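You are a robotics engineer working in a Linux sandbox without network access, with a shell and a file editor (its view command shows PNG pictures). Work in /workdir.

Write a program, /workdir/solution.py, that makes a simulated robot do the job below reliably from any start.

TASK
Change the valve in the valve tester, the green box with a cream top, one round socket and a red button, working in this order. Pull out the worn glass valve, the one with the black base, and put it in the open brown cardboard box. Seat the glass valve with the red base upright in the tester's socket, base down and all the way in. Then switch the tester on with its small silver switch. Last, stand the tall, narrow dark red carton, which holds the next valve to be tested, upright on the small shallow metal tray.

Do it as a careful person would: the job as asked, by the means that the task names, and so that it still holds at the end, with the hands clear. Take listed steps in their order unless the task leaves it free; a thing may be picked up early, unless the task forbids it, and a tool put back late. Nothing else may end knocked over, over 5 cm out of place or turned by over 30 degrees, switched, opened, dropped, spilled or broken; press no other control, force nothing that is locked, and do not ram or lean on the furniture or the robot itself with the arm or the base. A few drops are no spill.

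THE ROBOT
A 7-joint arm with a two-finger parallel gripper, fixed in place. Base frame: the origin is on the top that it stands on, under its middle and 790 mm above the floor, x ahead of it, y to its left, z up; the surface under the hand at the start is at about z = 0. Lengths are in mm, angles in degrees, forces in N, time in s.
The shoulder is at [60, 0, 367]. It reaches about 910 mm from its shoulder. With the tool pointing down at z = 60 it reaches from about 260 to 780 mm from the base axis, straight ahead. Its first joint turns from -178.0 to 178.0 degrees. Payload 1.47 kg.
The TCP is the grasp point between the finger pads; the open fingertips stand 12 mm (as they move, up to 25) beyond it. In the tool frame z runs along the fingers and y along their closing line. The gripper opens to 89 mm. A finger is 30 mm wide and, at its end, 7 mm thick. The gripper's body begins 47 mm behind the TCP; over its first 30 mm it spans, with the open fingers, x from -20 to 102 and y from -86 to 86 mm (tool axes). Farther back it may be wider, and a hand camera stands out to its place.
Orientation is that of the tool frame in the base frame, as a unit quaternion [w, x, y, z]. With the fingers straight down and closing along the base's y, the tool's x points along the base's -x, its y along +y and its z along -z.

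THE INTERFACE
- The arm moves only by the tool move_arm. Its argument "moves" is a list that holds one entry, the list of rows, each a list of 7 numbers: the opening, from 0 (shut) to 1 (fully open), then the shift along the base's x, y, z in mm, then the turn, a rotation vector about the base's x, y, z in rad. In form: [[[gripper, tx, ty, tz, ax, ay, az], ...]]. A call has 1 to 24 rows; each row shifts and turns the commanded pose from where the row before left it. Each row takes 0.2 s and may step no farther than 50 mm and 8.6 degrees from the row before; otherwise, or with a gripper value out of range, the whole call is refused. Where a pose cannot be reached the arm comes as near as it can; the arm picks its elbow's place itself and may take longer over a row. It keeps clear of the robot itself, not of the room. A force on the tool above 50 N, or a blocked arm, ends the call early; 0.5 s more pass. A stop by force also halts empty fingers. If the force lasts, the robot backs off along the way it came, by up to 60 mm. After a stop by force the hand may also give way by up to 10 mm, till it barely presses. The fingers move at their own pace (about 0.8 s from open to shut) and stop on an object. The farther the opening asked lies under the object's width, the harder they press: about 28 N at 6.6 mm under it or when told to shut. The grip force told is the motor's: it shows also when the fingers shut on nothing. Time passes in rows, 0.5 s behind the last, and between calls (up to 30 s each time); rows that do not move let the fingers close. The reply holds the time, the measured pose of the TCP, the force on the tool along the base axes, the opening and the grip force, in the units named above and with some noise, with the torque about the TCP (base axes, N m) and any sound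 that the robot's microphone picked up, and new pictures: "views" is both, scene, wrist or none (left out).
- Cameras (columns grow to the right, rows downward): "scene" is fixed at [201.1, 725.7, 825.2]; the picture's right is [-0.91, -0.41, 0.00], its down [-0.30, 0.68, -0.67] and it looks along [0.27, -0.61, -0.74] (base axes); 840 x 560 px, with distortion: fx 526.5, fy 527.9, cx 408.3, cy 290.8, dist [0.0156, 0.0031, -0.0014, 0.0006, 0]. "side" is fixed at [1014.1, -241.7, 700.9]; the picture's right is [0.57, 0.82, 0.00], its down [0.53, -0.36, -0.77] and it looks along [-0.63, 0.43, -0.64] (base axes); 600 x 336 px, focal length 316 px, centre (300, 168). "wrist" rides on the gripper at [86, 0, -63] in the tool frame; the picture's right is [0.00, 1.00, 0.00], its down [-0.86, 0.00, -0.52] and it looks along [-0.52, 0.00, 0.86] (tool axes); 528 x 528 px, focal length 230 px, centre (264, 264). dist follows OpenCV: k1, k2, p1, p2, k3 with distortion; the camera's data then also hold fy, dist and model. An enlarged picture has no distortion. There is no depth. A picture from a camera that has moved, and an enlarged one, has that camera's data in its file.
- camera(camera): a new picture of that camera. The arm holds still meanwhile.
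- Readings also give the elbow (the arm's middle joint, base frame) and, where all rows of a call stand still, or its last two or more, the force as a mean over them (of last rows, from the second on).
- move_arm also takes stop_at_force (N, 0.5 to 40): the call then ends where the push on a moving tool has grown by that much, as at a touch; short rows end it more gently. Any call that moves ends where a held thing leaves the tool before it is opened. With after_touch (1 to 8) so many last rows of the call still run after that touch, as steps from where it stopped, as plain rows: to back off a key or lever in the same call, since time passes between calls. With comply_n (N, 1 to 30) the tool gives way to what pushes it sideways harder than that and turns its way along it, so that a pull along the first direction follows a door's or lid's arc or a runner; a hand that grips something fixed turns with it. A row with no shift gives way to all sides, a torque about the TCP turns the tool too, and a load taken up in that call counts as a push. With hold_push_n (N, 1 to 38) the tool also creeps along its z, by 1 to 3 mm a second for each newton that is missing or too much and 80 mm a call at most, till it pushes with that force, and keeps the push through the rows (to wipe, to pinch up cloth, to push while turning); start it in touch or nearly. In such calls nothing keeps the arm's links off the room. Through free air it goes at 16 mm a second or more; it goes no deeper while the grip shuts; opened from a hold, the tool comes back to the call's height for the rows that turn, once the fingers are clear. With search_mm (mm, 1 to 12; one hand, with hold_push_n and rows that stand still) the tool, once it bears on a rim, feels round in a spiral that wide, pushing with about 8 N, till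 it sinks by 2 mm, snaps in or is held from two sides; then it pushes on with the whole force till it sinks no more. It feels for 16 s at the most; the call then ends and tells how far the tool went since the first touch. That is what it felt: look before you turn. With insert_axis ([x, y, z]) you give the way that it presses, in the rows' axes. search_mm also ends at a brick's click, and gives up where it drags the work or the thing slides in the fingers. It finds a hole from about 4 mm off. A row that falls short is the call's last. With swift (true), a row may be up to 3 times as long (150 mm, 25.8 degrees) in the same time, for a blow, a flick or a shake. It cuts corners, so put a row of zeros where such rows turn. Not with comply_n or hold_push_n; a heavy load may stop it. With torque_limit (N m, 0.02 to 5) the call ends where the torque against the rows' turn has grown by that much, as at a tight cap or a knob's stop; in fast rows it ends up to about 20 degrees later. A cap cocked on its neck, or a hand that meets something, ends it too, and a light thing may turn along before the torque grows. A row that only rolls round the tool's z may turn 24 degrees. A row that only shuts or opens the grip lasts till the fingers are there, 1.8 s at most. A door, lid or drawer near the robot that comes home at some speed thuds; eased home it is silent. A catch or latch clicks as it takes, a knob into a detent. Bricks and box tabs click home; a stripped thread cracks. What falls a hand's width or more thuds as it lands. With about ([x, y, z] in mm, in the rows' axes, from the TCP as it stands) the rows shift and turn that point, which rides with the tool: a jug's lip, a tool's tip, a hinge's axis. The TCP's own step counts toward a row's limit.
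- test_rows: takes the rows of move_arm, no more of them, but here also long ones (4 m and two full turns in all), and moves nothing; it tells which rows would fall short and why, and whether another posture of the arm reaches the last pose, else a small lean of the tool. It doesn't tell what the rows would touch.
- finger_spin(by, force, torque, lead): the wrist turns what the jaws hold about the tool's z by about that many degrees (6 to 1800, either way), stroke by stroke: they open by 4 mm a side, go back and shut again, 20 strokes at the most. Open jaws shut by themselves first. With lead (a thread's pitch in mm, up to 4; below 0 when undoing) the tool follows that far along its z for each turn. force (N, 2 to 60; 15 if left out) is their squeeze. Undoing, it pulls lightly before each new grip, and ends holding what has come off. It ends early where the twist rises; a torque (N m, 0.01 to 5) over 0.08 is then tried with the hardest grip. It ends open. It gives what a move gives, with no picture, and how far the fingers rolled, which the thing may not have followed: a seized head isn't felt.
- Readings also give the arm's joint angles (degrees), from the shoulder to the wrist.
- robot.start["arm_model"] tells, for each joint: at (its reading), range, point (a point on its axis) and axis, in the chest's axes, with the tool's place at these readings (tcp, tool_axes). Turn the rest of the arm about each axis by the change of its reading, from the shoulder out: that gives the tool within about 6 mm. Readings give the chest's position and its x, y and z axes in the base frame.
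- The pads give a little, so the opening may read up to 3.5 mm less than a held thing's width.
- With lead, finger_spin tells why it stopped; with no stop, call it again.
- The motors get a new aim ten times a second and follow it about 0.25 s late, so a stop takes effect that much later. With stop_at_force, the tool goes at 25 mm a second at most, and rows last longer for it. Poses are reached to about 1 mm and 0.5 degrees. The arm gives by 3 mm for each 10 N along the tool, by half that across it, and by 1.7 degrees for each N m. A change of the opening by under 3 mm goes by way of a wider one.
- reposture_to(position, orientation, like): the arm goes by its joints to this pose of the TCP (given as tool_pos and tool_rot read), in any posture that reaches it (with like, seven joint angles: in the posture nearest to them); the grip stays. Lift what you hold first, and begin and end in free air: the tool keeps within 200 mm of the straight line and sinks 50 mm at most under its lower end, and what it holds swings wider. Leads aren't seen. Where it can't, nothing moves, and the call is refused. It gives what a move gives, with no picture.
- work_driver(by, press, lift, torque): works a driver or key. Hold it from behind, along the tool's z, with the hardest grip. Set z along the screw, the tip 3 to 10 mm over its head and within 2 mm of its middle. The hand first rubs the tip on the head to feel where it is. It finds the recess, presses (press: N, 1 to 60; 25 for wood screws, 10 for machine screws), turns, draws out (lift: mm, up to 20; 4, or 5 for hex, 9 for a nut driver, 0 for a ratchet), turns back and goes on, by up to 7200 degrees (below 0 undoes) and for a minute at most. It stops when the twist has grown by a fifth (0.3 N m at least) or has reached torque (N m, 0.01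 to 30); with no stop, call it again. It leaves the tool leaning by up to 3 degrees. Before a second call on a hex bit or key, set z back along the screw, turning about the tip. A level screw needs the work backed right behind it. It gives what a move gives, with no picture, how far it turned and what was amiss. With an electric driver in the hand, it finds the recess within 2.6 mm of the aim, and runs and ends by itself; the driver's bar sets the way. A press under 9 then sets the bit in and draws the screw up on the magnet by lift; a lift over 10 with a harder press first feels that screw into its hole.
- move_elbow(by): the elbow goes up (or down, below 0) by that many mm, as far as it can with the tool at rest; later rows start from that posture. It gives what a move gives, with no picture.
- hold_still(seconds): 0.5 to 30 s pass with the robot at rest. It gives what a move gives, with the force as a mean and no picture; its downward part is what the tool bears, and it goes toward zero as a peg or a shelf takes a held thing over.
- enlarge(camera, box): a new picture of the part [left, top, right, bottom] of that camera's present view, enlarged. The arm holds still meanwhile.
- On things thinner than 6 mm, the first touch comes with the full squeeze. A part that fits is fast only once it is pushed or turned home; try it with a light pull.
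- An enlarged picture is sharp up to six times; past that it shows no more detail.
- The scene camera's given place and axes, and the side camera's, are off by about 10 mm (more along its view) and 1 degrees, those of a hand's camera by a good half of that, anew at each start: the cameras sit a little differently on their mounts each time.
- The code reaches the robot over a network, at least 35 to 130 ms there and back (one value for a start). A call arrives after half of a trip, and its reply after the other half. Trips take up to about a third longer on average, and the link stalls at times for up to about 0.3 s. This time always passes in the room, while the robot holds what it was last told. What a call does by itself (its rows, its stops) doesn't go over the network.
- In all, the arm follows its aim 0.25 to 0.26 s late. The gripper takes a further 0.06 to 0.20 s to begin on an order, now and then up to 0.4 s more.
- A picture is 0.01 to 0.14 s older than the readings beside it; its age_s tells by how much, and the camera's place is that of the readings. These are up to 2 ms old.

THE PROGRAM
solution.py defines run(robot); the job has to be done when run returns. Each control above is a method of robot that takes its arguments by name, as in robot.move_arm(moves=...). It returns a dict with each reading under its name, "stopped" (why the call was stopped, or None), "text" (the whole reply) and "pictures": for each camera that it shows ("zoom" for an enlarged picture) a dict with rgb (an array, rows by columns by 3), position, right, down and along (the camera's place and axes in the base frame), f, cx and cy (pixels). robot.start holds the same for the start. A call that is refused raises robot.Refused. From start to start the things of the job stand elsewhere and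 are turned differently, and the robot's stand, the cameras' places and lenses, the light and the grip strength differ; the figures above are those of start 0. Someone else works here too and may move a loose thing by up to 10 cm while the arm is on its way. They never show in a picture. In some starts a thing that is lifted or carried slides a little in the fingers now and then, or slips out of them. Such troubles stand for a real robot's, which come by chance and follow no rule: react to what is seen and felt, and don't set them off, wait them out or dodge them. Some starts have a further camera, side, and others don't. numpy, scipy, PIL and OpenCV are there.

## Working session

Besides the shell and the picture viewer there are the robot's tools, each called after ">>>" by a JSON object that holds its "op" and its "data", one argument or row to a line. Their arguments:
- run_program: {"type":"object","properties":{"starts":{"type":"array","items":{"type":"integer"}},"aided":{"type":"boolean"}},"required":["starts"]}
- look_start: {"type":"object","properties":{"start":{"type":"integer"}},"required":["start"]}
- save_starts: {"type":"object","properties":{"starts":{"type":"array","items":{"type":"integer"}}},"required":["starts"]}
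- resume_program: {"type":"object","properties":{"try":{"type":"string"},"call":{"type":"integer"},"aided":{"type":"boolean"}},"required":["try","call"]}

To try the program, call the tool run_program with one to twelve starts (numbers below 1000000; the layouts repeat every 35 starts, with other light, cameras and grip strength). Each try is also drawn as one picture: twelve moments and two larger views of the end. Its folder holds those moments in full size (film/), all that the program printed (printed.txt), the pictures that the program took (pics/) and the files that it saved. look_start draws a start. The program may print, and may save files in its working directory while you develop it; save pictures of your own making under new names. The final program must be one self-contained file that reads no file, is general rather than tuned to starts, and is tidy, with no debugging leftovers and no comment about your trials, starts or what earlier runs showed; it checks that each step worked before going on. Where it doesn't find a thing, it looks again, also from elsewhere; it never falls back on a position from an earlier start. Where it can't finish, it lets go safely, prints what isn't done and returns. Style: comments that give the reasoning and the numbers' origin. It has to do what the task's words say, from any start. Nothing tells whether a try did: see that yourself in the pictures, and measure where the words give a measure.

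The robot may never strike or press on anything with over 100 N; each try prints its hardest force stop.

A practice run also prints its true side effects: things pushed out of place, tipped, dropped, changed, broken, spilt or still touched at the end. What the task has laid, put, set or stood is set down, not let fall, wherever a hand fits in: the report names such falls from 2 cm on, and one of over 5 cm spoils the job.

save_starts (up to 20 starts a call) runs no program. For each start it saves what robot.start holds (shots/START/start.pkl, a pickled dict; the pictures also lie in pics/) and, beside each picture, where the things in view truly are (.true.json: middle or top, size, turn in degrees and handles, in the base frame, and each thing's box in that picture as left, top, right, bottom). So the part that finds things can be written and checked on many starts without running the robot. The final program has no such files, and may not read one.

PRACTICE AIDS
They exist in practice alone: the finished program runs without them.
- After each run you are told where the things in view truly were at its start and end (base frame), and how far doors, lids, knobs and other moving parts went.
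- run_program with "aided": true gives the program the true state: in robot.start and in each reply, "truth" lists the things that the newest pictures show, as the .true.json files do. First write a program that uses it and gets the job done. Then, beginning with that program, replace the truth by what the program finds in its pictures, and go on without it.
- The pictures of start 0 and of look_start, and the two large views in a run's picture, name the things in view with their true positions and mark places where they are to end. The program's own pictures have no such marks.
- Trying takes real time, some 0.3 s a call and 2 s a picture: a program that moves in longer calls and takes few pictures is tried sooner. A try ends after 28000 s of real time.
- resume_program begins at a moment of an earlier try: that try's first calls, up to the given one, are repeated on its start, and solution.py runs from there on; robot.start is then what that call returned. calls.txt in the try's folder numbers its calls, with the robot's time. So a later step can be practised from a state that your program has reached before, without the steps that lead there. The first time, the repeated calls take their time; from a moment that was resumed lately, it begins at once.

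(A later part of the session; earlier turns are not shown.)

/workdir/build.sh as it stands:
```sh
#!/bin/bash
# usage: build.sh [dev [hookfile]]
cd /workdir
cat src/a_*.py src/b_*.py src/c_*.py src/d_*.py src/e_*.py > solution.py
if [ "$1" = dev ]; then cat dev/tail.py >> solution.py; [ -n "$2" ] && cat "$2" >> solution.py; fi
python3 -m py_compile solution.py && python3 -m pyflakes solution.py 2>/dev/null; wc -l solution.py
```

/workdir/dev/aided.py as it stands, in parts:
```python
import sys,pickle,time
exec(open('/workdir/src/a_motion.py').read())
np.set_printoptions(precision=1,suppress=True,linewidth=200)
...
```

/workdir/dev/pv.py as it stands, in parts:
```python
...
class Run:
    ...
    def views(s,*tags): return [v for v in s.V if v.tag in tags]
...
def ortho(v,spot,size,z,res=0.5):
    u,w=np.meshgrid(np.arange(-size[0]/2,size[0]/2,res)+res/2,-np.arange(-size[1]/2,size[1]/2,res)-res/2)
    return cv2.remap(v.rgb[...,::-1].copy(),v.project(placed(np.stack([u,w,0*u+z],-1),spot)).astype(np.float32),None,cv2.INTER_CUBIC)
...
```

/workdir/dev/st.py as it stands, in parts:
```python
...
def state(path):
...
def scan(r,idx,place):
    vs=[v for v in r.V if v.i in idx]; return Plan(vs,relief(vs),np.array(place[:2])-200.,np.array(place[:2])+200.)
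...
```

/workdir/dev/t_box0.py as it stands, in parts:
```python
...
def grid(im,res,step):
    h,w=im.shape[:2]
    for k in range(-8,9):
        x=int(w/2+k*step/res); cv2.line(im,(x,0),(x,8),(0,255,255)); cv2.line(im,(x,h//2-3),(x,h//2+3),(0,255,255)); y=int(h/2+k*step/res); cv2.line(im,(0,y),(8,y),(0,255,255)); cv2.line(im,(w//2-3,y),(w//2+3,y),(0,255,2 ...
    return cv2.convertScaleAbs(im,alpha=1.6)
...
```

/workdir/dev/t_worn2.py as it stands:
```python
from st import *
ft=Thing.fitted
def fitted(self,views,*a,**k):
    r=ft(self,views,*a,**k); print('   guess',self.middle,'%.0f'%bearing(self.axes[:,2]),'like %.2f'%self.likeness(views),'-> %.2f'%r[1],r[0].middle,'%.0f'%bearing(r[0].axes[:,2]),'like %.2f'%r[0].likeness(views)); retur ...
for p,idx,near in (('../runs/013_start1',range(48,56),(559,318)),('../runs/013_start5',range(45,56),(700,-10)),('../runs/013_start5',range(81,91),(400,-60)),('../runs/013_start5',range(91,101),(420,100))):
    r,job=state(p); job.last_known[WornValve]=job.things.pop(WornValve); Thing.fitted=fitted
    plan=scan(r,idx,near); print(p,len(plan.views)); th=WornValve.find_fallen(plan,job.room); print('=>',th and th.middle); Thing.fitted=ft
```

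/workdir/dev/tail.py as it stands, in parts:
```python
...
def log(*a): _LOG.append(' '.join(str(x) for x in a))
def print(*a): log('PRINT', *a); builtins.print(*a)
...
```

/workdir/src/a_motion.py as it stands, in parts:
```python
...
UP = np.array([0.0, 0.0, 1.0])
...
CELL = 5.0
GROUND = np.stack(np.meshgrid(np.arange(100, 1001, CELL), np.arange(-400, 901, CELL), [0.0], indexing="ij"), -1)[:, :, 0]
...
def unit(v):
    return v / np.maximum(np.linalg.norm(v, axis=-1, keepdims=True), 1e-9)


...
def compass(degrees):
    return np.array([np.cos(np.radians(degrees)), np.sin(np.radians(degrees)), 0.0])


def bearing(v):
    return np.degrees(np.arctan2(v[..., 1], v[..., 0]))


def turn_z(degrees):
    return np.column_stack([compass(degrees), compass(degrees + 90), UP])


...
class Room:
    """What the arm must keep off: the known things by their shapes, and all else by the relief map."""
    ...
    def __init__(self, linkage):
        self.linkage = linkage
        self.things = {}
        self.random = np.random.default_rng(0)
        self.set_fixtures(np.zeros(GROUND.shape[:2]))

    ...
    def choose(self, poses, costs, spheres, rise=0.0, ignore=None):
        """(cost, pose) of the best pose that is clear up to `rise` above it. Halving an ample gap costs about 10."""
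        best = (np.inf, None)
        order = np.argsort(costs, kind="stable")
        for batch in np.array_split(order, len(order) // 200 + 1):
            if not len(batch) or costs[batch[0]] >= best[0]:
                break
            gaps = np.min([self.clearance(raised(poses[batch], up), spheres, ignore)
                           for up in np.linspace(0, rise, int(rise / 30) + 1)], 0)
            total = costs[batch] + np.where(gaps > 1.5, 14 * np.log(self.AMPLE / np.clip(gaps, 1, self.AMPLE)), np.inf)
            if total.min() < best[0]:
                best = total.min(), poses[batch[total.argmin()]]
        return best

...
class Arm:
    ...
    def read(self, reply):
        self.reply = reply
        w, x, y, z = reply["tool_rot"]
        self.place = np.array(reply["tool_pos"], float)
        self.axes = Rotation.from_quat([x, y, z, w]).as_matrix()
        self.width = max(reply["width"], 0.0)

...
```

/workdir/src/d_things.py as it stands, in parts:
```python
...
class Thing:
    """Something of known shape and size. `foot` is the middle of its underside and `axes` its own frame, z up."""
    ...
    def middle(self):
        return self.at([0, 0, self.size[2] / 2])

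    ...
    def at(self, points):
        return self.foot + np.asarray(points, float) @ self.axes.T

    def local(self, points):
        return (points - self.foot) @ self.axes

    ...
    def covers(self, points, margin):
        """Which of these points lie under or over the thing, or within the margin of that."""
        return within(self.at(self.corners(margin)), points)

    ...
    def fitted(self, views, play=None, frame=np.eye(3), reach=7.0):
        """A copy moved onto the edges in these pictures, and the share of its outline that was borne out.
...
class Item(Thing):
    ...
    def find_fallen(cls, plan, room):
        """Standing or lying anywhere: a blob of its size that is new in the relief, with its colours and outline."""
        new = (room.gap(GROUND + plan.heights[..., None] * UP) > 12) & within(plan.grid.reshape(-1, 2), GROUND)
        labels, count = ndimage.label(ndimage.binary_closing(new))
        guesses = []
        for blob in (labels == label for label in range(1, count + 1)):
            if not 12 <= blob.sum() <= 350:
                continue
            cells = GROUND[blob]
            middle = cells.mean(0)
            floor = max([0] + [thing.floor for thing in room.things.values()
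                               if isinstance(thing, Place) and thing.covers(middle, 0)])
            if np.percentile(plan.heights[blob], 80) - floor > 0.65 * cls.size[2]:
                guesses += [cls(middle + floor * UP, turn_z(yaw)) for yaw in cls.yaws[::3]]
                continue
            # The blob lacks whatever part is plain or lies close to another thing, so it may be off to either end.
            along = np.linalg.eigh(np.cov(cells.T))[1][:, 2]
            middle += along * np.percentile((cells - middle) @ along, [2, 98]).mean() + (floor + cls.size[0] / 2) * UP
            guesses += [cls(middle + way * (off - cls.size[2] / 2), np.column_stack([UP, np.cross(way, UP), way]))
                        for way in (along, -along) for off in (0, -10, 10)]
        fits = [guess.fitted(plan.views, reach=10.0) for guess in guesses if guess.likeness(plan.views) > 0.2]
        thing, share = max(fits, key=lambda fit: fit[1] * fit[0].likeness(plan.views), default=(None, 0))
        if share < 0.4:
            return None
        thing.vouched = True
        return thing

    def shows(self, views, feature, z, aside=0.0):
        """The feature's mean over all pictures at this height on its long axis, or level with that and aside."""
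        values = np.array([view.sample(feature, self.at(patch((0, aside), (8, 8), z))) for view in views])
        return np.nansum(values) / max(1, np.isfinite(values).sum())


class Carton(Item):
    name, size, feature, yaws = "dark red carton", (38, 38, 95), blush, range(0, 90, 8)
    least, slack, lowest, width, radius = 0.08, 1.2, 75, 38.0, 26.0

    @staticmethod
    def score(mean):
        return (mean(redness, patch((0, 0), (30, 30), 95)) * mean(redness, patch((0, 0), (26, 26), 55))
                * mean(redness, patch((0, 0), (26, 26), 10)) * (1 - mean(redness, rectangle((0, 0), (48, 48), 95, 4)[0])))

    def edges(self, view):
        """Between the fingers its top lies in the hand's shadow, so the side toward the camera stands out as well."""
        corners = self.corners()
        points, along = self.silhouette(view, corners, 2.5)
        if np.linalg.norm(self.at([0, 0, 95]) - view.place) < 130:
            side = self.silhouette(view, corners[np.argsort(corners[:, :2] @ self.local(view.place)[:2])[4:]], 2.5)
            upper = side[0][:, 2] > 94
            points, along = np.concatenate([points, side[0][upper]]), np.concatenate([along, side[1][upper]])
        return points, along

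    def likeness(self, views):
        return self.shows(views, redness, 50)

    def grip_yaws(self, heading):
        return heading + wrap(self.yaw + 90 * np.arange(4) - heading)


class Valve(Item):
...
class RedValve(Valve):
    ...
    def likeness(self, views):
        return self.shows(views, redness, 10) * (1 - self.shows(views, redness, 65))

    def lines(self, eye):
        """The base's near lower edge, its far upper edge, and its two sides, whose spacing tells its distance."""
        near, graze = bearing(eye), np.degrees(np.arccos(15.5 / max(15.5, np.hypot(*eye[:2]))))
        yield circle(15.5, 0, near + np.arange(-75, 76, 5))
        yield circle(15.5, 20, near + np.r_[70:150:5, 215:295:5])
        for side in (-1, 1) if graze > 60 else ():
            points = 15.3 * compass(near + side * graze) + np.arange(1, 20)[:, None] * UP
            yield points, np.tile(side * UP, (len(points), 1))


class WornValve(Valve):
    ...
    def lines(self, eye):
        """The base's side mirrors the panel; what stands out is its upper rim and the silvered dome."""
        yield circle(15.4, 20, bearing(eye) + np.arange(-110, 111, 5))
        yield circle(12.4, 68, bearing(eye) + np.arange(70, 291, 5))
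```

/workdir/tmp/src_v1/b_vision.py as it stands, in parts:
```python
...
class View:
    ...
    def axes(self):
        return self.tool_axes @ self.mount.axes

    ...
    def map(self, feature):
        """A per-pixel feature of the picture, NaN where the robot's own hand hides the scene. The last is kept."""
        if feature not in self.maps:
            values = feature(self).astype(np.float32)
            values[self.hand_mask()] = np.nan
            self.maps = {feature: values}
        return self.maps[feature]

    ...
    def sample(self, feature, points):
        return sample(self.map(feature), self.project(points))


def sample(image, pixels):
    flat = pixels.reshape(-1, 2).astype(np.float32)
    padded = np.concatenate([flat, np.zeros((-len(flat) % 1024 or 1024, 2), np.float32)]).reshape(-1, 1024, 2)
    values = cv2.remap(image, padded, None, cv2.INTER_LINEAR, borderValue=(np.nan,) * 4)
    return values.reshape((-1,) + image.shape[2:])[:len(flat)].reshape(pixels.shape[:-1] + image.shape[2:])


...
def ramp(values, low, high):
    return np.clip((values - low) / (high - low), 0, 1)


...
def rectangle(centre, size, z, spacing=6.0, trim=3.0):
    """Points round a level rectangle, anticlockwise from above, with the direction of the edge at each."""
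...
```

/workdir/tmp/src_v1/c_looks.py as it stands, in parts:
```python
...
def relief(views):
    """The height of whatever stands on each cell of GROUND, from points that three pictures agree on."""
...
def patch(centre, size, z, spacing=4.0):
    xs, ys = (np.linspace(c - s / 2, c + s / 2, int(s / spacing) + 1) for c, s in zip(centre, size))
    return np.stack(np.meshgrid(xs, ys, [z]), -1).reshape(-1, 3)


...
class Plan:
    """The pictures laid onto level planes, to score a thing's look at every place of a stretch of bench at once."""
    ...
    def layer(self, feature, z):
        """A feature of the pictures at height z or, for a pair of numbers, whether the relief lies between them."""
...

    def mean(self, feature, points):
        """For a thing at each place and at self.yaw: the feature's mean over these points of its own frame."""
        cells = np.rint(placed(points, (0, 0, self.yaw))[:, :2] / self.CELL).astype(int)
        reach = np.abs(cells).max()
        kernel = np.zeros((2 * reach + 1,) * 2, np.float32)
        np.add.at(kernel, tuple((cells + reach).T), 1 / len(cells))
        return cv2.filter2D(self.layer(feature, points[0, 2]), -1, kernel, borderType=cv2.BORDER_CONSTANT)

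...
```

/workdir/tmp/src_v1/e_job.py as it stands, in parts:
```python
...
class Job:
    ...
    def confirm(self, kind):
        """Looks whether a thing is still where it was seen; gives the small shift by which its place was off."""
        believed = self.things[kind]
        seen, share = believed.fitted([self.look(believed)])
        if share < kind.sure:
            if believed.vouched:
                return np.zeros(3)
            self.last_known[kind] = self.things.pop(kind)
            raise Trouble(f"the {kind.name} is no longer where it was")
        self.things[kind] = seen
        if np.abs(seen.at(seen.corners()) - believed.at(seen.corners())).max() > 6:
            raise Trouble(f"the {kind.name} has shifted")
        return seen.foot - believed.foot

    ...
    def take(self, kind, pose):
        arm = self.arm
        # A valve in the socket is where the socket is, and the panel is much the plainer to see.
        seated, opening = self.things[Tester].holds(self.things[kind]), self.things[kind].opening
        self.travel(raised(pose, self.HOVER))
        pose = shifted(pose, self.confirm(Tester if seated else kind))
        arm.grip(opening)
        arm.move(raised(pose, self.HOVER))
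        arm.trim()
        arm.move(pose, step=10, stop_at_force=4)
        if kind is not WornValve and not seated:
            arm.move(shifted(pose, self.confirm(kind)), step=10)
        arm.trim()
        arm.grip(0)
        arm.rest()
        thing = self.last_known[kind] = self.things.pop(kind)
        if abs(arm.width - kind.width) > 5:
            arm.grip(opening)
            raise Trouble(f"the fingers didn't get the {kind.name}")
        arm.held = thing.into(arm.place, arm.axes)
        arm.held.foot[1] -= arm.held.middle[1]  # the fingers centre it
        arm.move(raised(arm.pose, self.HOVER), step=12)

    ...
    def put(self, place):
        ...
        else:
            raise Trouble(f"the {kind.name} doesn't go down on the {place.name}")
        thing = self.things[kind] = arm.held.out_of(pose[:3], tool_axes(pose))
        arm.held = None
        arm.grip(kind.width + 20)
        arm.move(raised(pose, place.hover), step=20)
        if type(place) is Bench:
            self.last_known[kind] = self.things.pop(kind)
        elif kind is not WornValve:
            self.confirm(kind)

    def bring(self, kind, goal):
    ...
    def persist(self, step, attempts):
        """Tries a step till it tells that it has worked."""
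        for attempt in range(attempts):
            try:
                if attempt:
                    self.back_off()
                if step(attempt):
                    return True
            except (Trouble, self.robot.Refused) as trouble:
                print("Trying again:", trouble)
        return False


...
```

```bash
cd /workdir/dev; cat > t_worn3.py <<'EOF'
from st import *
np.set_printoptions(precision=2)
for p,idx,near,mid,b in (('../runs/013_start1',range(48,56),(559,318),(559,318,15.5),148),('../runs/013_start5',range(45,56),(700,-10),(645,77,15.5),184)):
    r,job=state(p); vs=[v for v in r.V if v.i in idx]; way=compass(b); t=WornValve(np.array(mid)-40.5*way,np.column_stack([UP,np.cross(way,UP),way]))
    ref=np.median([t.shows(vs,darkness,z,a) for z in range(0,81,10) for a in (-24,24)])
    for a in (-24,-10,0,10,24): print(a,np.array([t.shows(vs,darkness,z,a)-ref for z in range(-10,95,7)]))
    print('col',np.array([t.shows(vs,coloured,z) for z in range(-10,95,7)]))
    print(t.fitted(vs)[1], t.likeness(vs))
EOF
python3 t_worn3.py
```

```text
-24 [-0.16 -0.11 -0.05 -0.   -0.01 -0.06 -0.06 -0.    0.07  0.14  0.17  0.14  0.12  0.13  0.13]
-10 [-0.12 -0.03  0.56  0.57  0.6   0.47  0.38  0.38  0.4   0.4   0.37  0.37  0.41  0.21  0.1 ]
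0 [-0.09  0.12  0.05  0.    0.13  0.59  0.34  0.26  0.31  0.46  0.39  0.57  0.55  0.3   0.14]
10 [-0.07  0.16  0.63  0.66  0.72  0.51  0.43  0.39  0.43  0.39  0.23  0.37  0.36  0.13  0.06]
24 [-0.01 -0.05 -0.03  0.05  0.15  0.19  0.19  0.06 -0.01 -0.05 -0.07 -0.07 -0.07 -0.08 -0.08]
col [0.   0.   0.02 0.03 0.01 0.   0.   0.01 0.07 0.04 0.24 0.01 0.11 0.   0.  ]
0.6594620706437941 0.0032246843228994843
-24 [-0.79 -0.5  -0.27 -0.03  0.07  0.02  0.14  0.23  0.21  0.19  0.15  0.11  0.07  0.07  0.15]
-10 [-0.27  0.12  0.71  0.83  1.    0.73  0.73  0.72  0.73  0.74  0.59  0.54  0.46  0.13  0.04]
0 [-0.02  0.35  0.19  0.34  0.4   0.48  0.6   0.55  0.53  0.58  0.52  0.59  0.46  0.1  -0.06]
10 [ 0.06  0.3   0.49  0.47  0.48  0.22  0.32  0.28  0.23  0.3   0.26  0.25  0.21 -0.03 -0.11]
24 [ 0.43  0.25  0.13  0.03 -0.03 -0.08 -0.09 -0.09 -0.08 -0.06 -0.05 -0.04 -0.07 -0.1  -0.12]
col [0.03 0.   0.   0.05 0.05 0.06 0.03 0.07 0.09 0.07 0.27 0.07 0.   0.   0.2 ]
0.7669055801215878 0.8120109558375361
```

```bash
cd /workdir; python3 - <<'EOF'
p='src/d_things.py'; s=open(p).read()
old=s[s.index("    def likeness(self, views):\n        \"\"\"Its base and the plate"):s.index("    def lines(self, eye):\n        \"\"\"The base's side mirrors")]
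new='''    def likeness(self, views):
        """All along, it is 0.3 to 0.7 darker than the bench beside it; only its middle line may shine."""
        dark = np.array([[self.shows(views, darkness, z, aside) for aside in (-24, -10, 10, 24)] for z in (10, 40, 65)])
        contrast = dark[:, 1:3].mean(1) - dark[:, ::3].min(1)
        return ramp(contrast.min(), 0, 0.4) * (1 - self.shows(views, coloured, 10))

'''
s=s.replace(old,new)
open(p,'w').write(s)
EOF
cd dev; python3 t_worn2.py; cat > t_fp.py <<'EOF'
from st import *
# false positives with an empty room (no novelty at all)
for p in sys.argv[1:]:
    r,job=state(p); sv=r.views('survey')[:12]; h=relief(sv); room=Room(job.linkage)
    for k in (Tester,Box,Tray): room.things[k]=job.things[k]
    ft=Thing.fitted; out=[]
    def fitted(self,views,*a,**k):
        q=ft(self,views,*a,**k); out.append((round(q[1],2),round(q[0].likeness(views),2),q[0].middle.round(),q[0].upright)); return q
    Thing.fitted=fitted
    for kind in (WornValve,):
        th=kind.find_fallen(Plan(sv,h,GROUND[0,0,:2],GROUND[-1,-1,:2]),room); print(r.name,kind.__name__,th and th.middle,sorted(out,key=lambda o:-o[0])[:3]); out.clear()
    Thing.fitted=ft
EOF
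python3 t_fp.py ../runs/011_start{1,7,9} ../runs/012_start{39,51}
```

```text
../runs/013_start1 3
   guess [563.2 315.   15.5] 139 like 0.91 -> 0.67 [558.9 317.9  15.5] 145 like 0.91
   guess [555.6 321.5  15.5] 139 like 0.93 -> 0.69 [559.1 317.7  15.5] 145 like 0.91
   guess [563.2 315.   15.5] -41 like 0.97 -> 0.48 [561.8 315.7  15.5] -32 like 0.95
   guess [555.6 321.5  15.5] -41 like 0.81 -> 0.49 [561.8 315.6  15.5] -32 like 0.95
   guess [570.8 308.5  15.5] -41 like 0.97 -> 0.24 [571.2 309.2  15.5] -32 like 0.96
=> [559.1 317.7  15.5]
../runs/013_start5 5
   guess [648.3  78.2  15.5] -170 like 0.76 -> 0.74 [644.9  77.1  15.5] -176 like 0.90
   guess [658.2  79.9  15.5] -170 like 1.00 -> 0.51 [664.1  79.   15.5] -175 like 0.98
   guess [638.5  76.5  15.5] -170 like 0.95 -> 0.74 [644.9  77.1  15.5] -176 like 0.90
   guess [648.3  78.2  15.5] 10 like 0.97 -> 0.50 [651.1  77.8  15.5] 5 like 0.73
   guess [638.5  76.5  15.5] 10 like 0.65 -> 0.51 [650.5  77.8  15.5] 5 like 0.82
   guess [658.2  79.9  15.5] 10 like 0.88 -> 0.50 [651.6  78.   15.5] 3 like 0.70
=> [644.9  77.1  15.5]
../runs/013_start5 5
   guess [ 234.  -116.4   40.5] 0 like 0.60 -> 0.35 [ 240.8 -119.2   40.5] 0 like 0.46
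=> None
../runs/013_start5 5
=> None
Still running in the background as job /tmp/bash_jobs.1000/d175a75f0669 (pid 5077).
```

```bash
cat /tmp/bash_jobs.1000/d175a75f0669/stdout | tail -5; kill -- -$(cat /tmp/bash_jobs.1000/d175a75f0669/pid); ps aux --sort=-%cpu | head -5
```

```text
../runs/013_start5 5
   guess [ 234.  -116.4   40.5] 0 like 0.60 -> 0.35 [ 240.8 -119.2   40.5] 0 like 0.46
=> None
../runs/013_start5 5
=> None
USER       PID %CPU %MEM    VSZ   RSS TTY      STAT START   TIME COMMAND
agent     5085 98.1  0.0      0     0 ?        Z    23:26   8:56 [python3.13] <defunct>
root         1  0.4  0.3  67692 13444 ?        S<Ll 18:41   1:16 /process_api --firecracker-init --addr 0.0.0.0:2024 --max-ws-buffer-size 32768 --block-local-connections --log-vsock-port 5002 --control-vsock-port 5001 --listen-vsock-port 2024 --tcp-readiness-only --auth-required
root      4830  0.3  0.0      0     0 ?        I    23:08   0:05 [kdamond.0]
```

```bash
cd /workdir; python3 - <<'EOF'
p='src/d_things.py'; s=open(p).read()
old=s[s.index("    def shows(self, views"):s.index("class Carton(Item)")]
new='''    def shows(self, plan, feature, z, aside=0.0):
        """The feature's mean in the pictures at this height on its long axis, or aside of that."""
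        return plan.at(feature, self.at(patch((0, aside), (8, 8), z)))


'''
s=s.replace(old,new)
s=s.replace("def likeness(self, views)","def likeness(self, plan)").replace("self.shows(views,","self.shows(plan,").replace(".likeness(plan.views)",".likeness(plan)")
open(p,'w').write(s)
p='src/c_looks.py'; s=open(p).read()
old='''    def mean(self, feature, points):'''
new='''    def at(self, feature, points):
        """The feature's mean over a few points of about one height."""
        cells = (points[:, :2] - self.grid[0, 0]) / self.CELL
        return ndimage.map_coordinates(self.layer(feature, 5 * round(points[:, 2].mean() / 5)), cells.T, order=1).mean()

    def mean(self, feature, points):'''
s=s.replace(old,new)
open(p,'w').write(s)
EOF
for n in 0 11 13; do grep -n "Carton" runs/013_start$n/trace.txt | cut -c1-170 | sed -n 7,16p; echo; done
```

```text
46:      fit 0.92 Carton[625.2  99.    0. ] y46 t0 err[ 0.2 -0.  -0.5] tt0
47:[101-101 t208 c0.1] confirm(Carton) -> [-0.1 -0.5  0. ] 
48:[96-106 t214 c0.3] take(Carton, [625.3  99.1  67.   44.9  10. ]) -> None 
51:      fit 0.90 Carton[585.1 112.6  19. ] y0 t90 err[-0.   0.4  0. ] tt90
52:[123-122 t236 c0.7] recognise(Carton, Plan) -> Carton[585.1 112.6  19. ] y0 t90 err[-0.   0.4  0. ] tt90 
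53:[123-122 t236 c0.3] plan_take(Carton[585.1 112.6  19. ] y0 t90, Tray[689.7 161.4   0. ] y138 t0) -> (21.81, [573.1 181.6  43.3  99.9 -33. ]) 
54:      fit 0.98 Carton[585.3 112.8  19. ] y0 t90 err[-0.1  0.5  0. ] tt90
55:[124-124 t250 c0.1] confirm(Carton) -> [0.2 0.1 0. ] 
56:      fit 0.89 Carton[585.2 112.5  19. ] y0 t90 err[-0.   0.2  0. ] tt90
57:[129-129 t258 c0.1] confirm(Carton) -> [-0.1 -0.3  0. ] 

43:      fit 0.83 Carton[558.4  75.5   0. ] y30 t0 err[-0.6  0.5 -0.5] tt0
44:[98-98 t198 c0.1] confirm(Carton) -> [-0.2  0.3  0. ] 
45:[92-104 t206 c0.3] take(Carton, [558.7  75.   67.  -60.    0. ]) -> None 
48:      fit 0.83 Carton[534.5 100.5  19. ] y0 t90 err[0.2 0.1 0. ] tt90
49:[121-120 t234 c0.7] recognise(Carton, Plan) -> Carton[534.5 100.5  19. ] y0 t90 err[0.2 0.1 0. ] tt90 
50:[121-120 t234 c0.3] plan_take(Carton[534.5 100.5  19. ] y0 t90, Tray[666.  130.2   0. ] y127 t0) -> (inf, None) 
51:[121-120 t234 c1.0] plan_take(Carton[534.5 100.5  19. ] y0 t90, Bench[569.2  68.1   0. ] y0 t0) -> (46.56, [585.7  52.7  42.1 -43.  -15. ]) 
52:      fit 0.97 Carton[533.7 100.3  19. ] y0 t90 err[-0.5 -0.   0. ] tt90
53:[122-122 t245 c0.1] confirm(Carton) -> [-0.8 -0.2  0. ] 
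54:      fit 0.42 Carton[540.4  94.4  19. ] y0 t90 err[ 5.9 -6.3  0. ] tt90

47:      fit 0.86 Carton[556.9  62.3   0. ] y44 t0 err[-1.1  0.3 -0.5] tt0
48:[101-101 t196 c0.1] confirm(Carton) -> [-0.7  0.5  0. ] 
49:[93-107 t204 c0.3] take(Carton, [557.8  61.7  67.  -46.2   0. ]) -> None 
52:      fit 0.79 Carton[548.2 113.9  19. ] y0 t90 err[-0.1  0.6  0. ] tt90
53:[124-123 t226 c0.6] recognise(Carton, Plan) -> Carton[548.2 113.9  19. ] y0 t90 err[-0.1  0.6  0. ] tt90 
54:[124-123 t226 c0.2] plan_take(Carton[548.2 113.9  19. ] y0 t90, Tray[689.5 161.6   0. ] y138 t0) -> (inf, None) 
55:[124-123 t226 c2.4] plan_take(Carton[548.2 113.9  19. ] y0 t90, Bench[583.9  82.6   0. ] y0 t0) -> (42.12, [600.8  67.8  42.1 -41.3 -15. ]) 
56:      fit 0.95 Carton[547.5 113.9  19. ] y0 t90 err[-0.7  0.7  0. ] tt90
57:[125-125 t238 c0.1] confirm(Carton) -> [-0.7 -0.   0. ] 
58:      fit 0.56 Carton[548.5 113.3  19. ] y0 t90 err[ 0.1 -0.1  0. ] tt90
```

```bash
cd /workdir/dev; cat > t_worn2.py <<'EOF'
from st import *
ft=Thing.fitted
def fitted(self,views,*a,**k):
    r=ft(self,views,*a,**k); print('   guess',self.middle,'%.0f'%bearing(self.axes[:,2]),'like %.2f'%self.likeness(plan),'-> %.2f'%r[1],r[0].middle,'%.0f'%bearing(r[0].axes[:,2]),'like %.2f'%r[0].likeness(plan)); return r
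CASES=(('013_start1',range(48,56),(559,318),WornValve),('013_start5',range(45,56),(700,-10),WornValve),('013_start5',range(81,91),(400,-60),WornValve),
 ('011_start7',range(76,85),(500,280),RedValve),('011_start5',range(91,101),(732,-53),RedValve),('013_start0',range(110,123),(625,99),Carton),('013_start11',range(108,121),(558,75),Carton),('013_start13',range(111,124),(557,61),Carton))
if __name__=='__main__':
  ims=[]
  for p,idx,near,kind in CASES:
    r,job=state('../runs/'+p); job.last_known[kind]=job.things.pop(kind); Thing.fitted=fitted
    if kind is not WornValve: job.things.pop(WornValve)
    plan=scan(r,idx,near); print(p,len(plan.views)); t=time.time(); th=kind.find_fallen(plan,job.room); print('=>',th and th.middle,time.time()-t); Thing.fitted=ft
    if kind is Carton: ims.append(np.hstack([cv2.convertScaleAbs(ortho(v,[*th.middle[:2],bearing(th.axes[:,2])],(120,80),38,0.4),alpha=1.8) for v in plan.views[:5]]))
  cv2.imwrite('/workdir/tmp/m1.png',np.vstack(ims))
EOF
timeout 400 python3 t_worn2.py
```

```text
013_start1 3
   guess [563.2 315.   15.5] 139 like 0.89 -> 0.67 [558.9 317.9  15.5] 145 like 0.84
   guess [555.6 321.5  15.5] 139 like 0.93 -> 0.69 [559.1 317.7  15.5] 145 like 0.84
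   guess [563.2 315.   15.5] -41 like 0.90 -> 0.48 [561.8 315.7  15.5] -32 like 0.93
   guess [555.6 321.5  15.5] -41 like 0.84 -> 0.49 [561.8 315.6  15.5] -32 like 0.93
   guess [570.8 308.5  15.5] -41 like 0.96 -> 0.24 [571.2 309.2  15.5] -32 like 0.95
=> [559.1 317.7  15.5] 1.6509344577789307
013_start5 5
   guess [648.3  78.2  15.5] -170 like 0.87 -> 0.74 [644.9  77.1  15.5] -176 like 0.84
   guess [658.2  79.9  15.5] -170 like 0.99 -> 0.51 [664.1  79.   15.5] -175 like 0.97
   guess [638.5  76.5  15.5] -170 like 0.96 -> 0.74 [644.9  77.1  15.5] -176 like 0.84
   guess [648.3  78.2  15.5] 10 like 0.94 -> 0.50 [651.1  77.8  15.5] 5 like 0.71
   guess [638.5  76.5  15.5] 10 like 0.67 -> 0.51 [650.5  77.8  15.5] 5 like 0.77
   guess [658.2  79.9  15.5] 10 like 0.86 -> 0.50 [651.6  78.   15.5] 3 like 0.72
=> [644.9  77.1  15.5] 3.3984851837158203
013_start5 5
   guess [ 234.  -116.4   40.5] 0 like 0.56 -> 0.35 [ 240.8 -119.2   40.5] 0 like 0.45
=> None 1.0348024368286133
011_start7 5
   guess [539.1 281.7  15.5] -128 like 1.00 -> 0.74 [537.1 276.6  15.5] -127 like 1.00
   guess [545.3 289.5  15.5] -128 like 0.29 -> 0.23 [545.6 285.9  15.5] -125 like 0.81
   guess [532.9 273.8  15.5] -128 like 1.00 -> 0.74 [537.2 276.5  15.5] -127 like 1.00
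=> [537.1 276.6  15.5] 1.2562177181243896
011_start5 5
   guess [743.2  14.7  75.5] 78 like 0.82 -> 0.53 [743.   23.4  75.5] 77 like 1.00
   guess [745.3  24.5  75.5] 78 like 1.00 -> 0.52 [742.9  23.7  75.5] 78 like 1.00
=> [743.   23.4  75.5] 1.3234546184539795
013_start0 5
   guess [578.1 160.1  19. ] 98 like 1.00 -> 0.90 [577.  159.4  19. ] 100 like 1.00
   guess [579.6 150.2  19. ] 98 like 0.99 -> 0.90 [577.  159.4  19. ] 100 like 1.00
   guess [576.7 170.   19. ] 98 like 0.99 -> 0.91 [577.  159.4  19. ] 100 like 1.00
   guess [578.1 160.1  19. ] -82 like 0.99 -> 0.90 [577.  159.4  19. ] -80 like 0.99
   guess [576.7 170.   19. ] -82 like 0.99 -> 0.90 [577.  159.4  19. ] -80 like 0.99
   guess [579.6 150.2  19. ] -82 like 0.99 -> 0.90 [577.  159.4  19. ] -80 like 0.99
   guess [730.9 -53.9  79. ] 69 like 0.68 -> 0.08 [727.1 -67.   79. ] 73 like 0.79
   guess [727.3 -63.3  79. ] 69 like 0.74 -> 0.06 [728.  -68.8  79. ] 78 like 0.79
   guess [734.4 -44.6  79. ] 69 like 0.99 -> 0.01 [738.1 -40.2  79. ] 61 like 0.40
   guess [730.9 -53.9  79. ] -111 like 0.73 -> 0.08 [727.  -66.5  79. ] -107 like 0.78
   guess [734.4 -44.6  79. ] -111 like 0.96 -> 0.00 [736.5 -43.3  79. ] -119 like 0.97
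   guess [727.3 -63.3  79. ] -111 like 0.92 -> 0.06 [727.9 -68.8  79. ] -102 like 0.34
=> [577.  159.4  19. ] 4.92995285987854
013_start11 5
   guess [389.4 -98.9  47.5] 0 like 0.68 -> 0.14 [ 391.3 -100.7   47.5] 0 like 0.66
   guess [389.4 -98.9  47.5] 0 like 0.68 -> 0.15 [ 390.9 -100.1   47.5] 0 like 0.64
   guess [389.4 -98.9  47.5] 0 like 0.66 -> 0.12 [391.2 -98.1  47.5] 0 like 0.57
   guess [389.4 -98.9  47.5] 0 like 0.67 -> 0.13 [ 394.6 -101.7   47.5] 0 like 0.62
   guess [570.   67.8  19. ] 134 like 0.82 -> 0.83 [569.2  68.1  19. ] 137 like 0.84
   guess [576.9  60.6  19. ] 134 like 0.93 -> 0.83 [569.2  68.1  19. ] 137 like 0.84
   guess [563.1  75.1  19. ] 134 like 1.00 -> 0.77 [569.2  68.   19. ] 137 like 0.84
   guess [570.   67.8  19. ] -46 like 0.90 -> 0.83 [569.2  68.1  19. ] -43 like 0.87
   guess [563.1  75.1  19. ] -46 like 0.89 -> 0.77 [569.2  68.   19. ] -43 like 0.87
   guess [576.9  60.6  19. ] -46 like 0.58 -> 0.83 [569.2  68.1  19. ] -43 like 0.87
=> [569.2  68.1  19. ] 4.097384691238403
013_start13 5
   guess [ 413.  -112.5   19. ] 117 like 0.57 -> 0.13 [ 407.4 -118.4   19. ] 131 like 0.83
   guess [ 408.4 -103.6   19. ] -63 like 0.24 -> 0.10 [ 406.9 -122.3   19. ] -62 like 0.85
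   guess [ 413.  -112.5   19. ] -63 like 0.31 -> 0.13 [ 407.5 -118.3   19. ] -49 like 0.79
   guess [586.5  81.8  19. ] 136 like 0.92 -> 0.79 [583.9  82.6  19. ] 139 like 0.92
   guess [593.7  74.9  19. ] 136 like 0.78 -> 0.79 [583.9  82.6  19. ] 139 like 0.92
   guess [579.4  88.8  19. ] 136 like 0.98 -> 0.80 [583.9  82.6  19. ] 139 like 0.92
   guess [586.5  81.8  19. ] -44 like 0.99 -> 0.79 [583.9  82.6  19. ] -41 like 0.91
   guess [579.4  88.8  19. ] -44 like 0.96 -> 0.79 [583.9  82.6  19. ] -41 like 0.91
   guess [593.7  74.9  19. ] -44 like 0.45 -> 0.78 [583.9  82.6  19. ] -41 like 0.91
=> [583.9  82.6  19. ] 3.2047359943389893
```

View /workdir/tmp/m1.png

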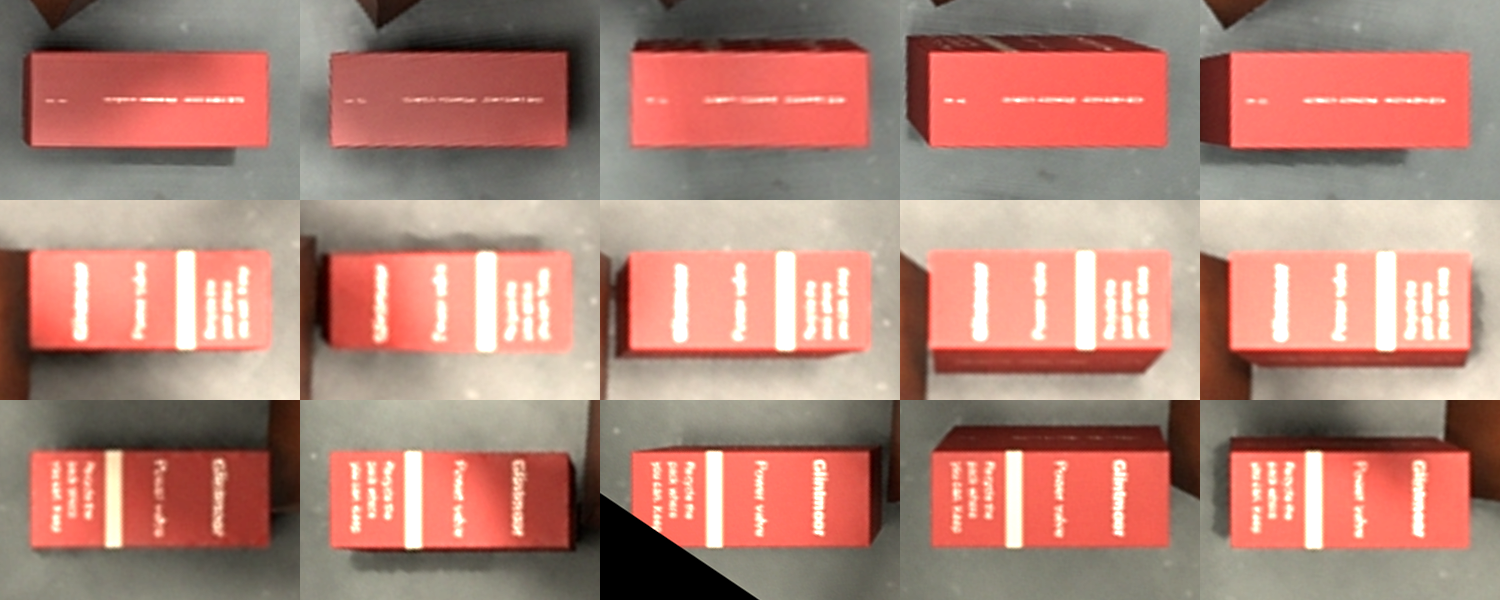

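```bash
cd /workdir; python3 - <<'EOF'
p='src/d_things.py'; s=open(p).read()
old='''    def likeness(self, plan):
        return self.shows(plan, redness, 50)
'''
new='''    def likeness(self, plan):
        """Red all over, but two faces have a white band 33 mm from the foot, which tells its ends apart."""
        band = [0.0]
        for face in map(turn_z, (0, 90, 180, 270)):
            points = self.at(np.array([[(19, y, z) for y in (-10, 10)] for z in (95 - 33, 33)]) @ face.T)
            band += [np.subtract(*view.sample(redness, points).mean(1)) for view in plan.views
                     if unit(self.local(view.place) - 19 * face[:, 0]) @ face[:, 0] > 0.15]
        return self.shows(plan, redness, 50) * (1 + 0.3 * np.sign(np.nansum(band)))
'''
assert old in s
s=s.replace(old,new)
open(p,'w').write(s)
p='src/e_job.py'; s=open(p).read()
old='''        if kind is not WornValve and not seated:
            arm.move'''
new='''        if kind is not WornValve and not seated and self.things[kind].upright:
            arm.move'''
assert old in s
s=s.replace(old,new)
open(p,'w').write(s)
EOF
cd dev; sed -i "s/for p,idx,near,kind in CASES:/for p,idx,near,kind in CASES[5:]:/" t_worn2.py; timeout 400 python3 t_worn2.py | grep -v " 0.[01][0-9] \["
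```

```text
013_start0 5
   guess [578.1 160.1  19. ] 98 like 1.30 -> 0.90 [577.  159.4  19. ] 100 like 1.30
   guess [579.6 150.2  19. ] 98 like 1.29 -> 0.90 [577.  159.4  19. ] 100 like 1.30
   guess [576.7 170.   19. ] 98 like 1.28 -> 0.91 [577.  159.4  19. ] 100 like 1.30
   guess [578.1 160.1  19. ] -82 like 0.70 -> 0.90 [577.  159.4  19. ] -80 like 0.69
   guess [576.7 170.   19. ] -82 like 0.69 -> 0.90 [577.  159.4  19. ] -80 like 0.69
   guess [579.6 150.2  19. ] -82 like 0.70 -> 0.90 [577.  159.4  19. ] -80 like 0.69
=> [577.  159.4  19. ] 6.545875072479248
013_start11 5
   guess [570.   67.8  19. ] 134 like 1.07 -> 0.83 [569.2  68.1  19. ] 137 like 1.09
   guess [576.9  60.6  19. ] 134 like 0.65 -> 0.83 [569.2  68.1  19. ] 137 like 1.09
   guess [563.1  75.1  19. ] 134 like 0.70 -> 0.77 [569.2  68.   19. ] 137 like 1.09
   guess [570.   67.8  19. ] -46 like 0.63 -> 0.83 [569.2  68.1  19. ] -43 like 0.61
   guess [563.1  75.1  19. ] -46 like 1.16 -> 0.77 [569.2  68.   19. ] -43 like 0.61
   guess [576.9  60.6  19. ] -46 like 0.75 -> 0.83 [569.2  68.1  19. ] -43 like 0.61
=> [569.2  68.1  19. ] 4.839579105377197
013_start13 5
   guess [586.5  81.8  19. ] 136 like 1.19 -> 0.79 [583.9  82.6  19. ] 139 like 1.20
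   guess [593.7  74.9  19. ] 136 like 0.55 -> 0.79 [583.9  82.6  19. ] 139 like 1.20
   guess [579.4  88.8  19. ] 136 like 0.98 -> 0.80 [583.9  82.6  19. ] 139 like 1.20
   guess [586.5  81.8  19. ] -44 like 0.70 -> 0.79 [583.9  82.6  19. ] -41 like 0.64
   guess [579.4  88.8  19. ] -44 like 0.96 -> 0.79 [583.9  82.6  19. ] -41 like 0.64
   guess [593.7  74.9  19. ] -44 like 0.59 -> 0.78 [583.9  82.6  19. ] -41 like 0.64
=> [583.9  82.6  19. ] 4.78031587600708
```

```bash
cd /workdir; python3 - <<'EOF'
p='src/e_job.py'; s=open(p).read()
old='''        self.things[kind] = seen
        if np.abs('''
new='''        self.things[kind], seen.vouched = seen, believed.vouched
        if np.abs('''
assert old in s; s=s.replace(old,new)
old='''                print("Trying again:", trouble)
'''
new='''                print("Trying again:", trouble)
                self.room.mishaps.append(self.arm.pose)
'''
assert old in s; s=s.replace(old,new)
old='''        elif kind is not WornValve:
            self.confirm(kind)
'''
new='''        else:
            thing.vouched = kind is WornValve
            self.confirm(kind)
'''
assert old in s; s=s.replace(old,new)
open(p,'w').write(s)
p='src/a_motion.py'; s=open(p).read()
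old='''        self.random = np.random.default_rng(0)
'''
new='''        self.mishaps = []  # poses at which something went wrong
        self.random = np.random.default_rng(0)
'''
assert old in s; s=s.replace(old,new)
old='''        best = (np.inf, None)
        order = np.argsort(costs, kind="stable")
'''
new='''        best = (np.inf, None)
        for mishap in self.mishaps:
            # The next try there is made with the hand turned, so it neither sees nor meets just the same again.
            costs = costs + 8 * (np.abs(poses - mishap)[:, [0, 1, 3]] < 25).all(1)
        order = np.argsort(costs, kind="stable")
'''
assert old in s; s=s.replace(old,new)
open(p,'w').write(s)
EOF
cat > dev/hook_move.py <<'EOF'
def HOOK(rb):
    rng=np.random.default_rng(int(np.asarray(rb.start['pictures']['wrist']['rgb']).sum())); sv=Job.survey
    def foot_gap(job,thing):
        P=thing.at(rectangle((0,0),thing.size[:2],12,6,0)[0]); room=job.room
        d=ndimage.distance_transform_edt(room.heights<15)*CELL; g=ndimage.map_coordinates(d,((P-GROUND[0,0])/CELL).T[:2],order=1).min()+5
        for k,t in job.things.items():
            if k is type(thing) or k in (Lamp,WornValve): continue
            l=np.abs(t.local(P)[:,:2])-np.array(t.size[:2])/2; g=min(g,(np.linalg.norm(np.maximum(l,0),axis=1)+np.minimum(l.max(1),0)).min())
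            if thing.covers(t.foot,0): g=-1
        return g
    def survey(self,attempt):
        r=sv(self,attempt)
        for k in (Box,Tray,Carton,RedValve):
            if rng.random()<0.7 and k in self.things:
                t=self.things[k]; far=rng.choice([12,25,50,75,100])
                for i in range(200):
                    n=k(t.foot+far*(1-i/250)*compass(rng.uniform(0,360)),turn_z(t.yaw+rng.uniform(-20,20)*(rng.random()<.5)))
                    if foot_gap(self,n)>10: self.things[k]=n; log('HOOK moved',k.__name__,n.foot-t.foot,round(n.yaw-t.yaw)); break
        return r
    Job.survey=survey
EOF
./build.sh dev dev/hook_move.py
```

```text
1615 solution.py
```

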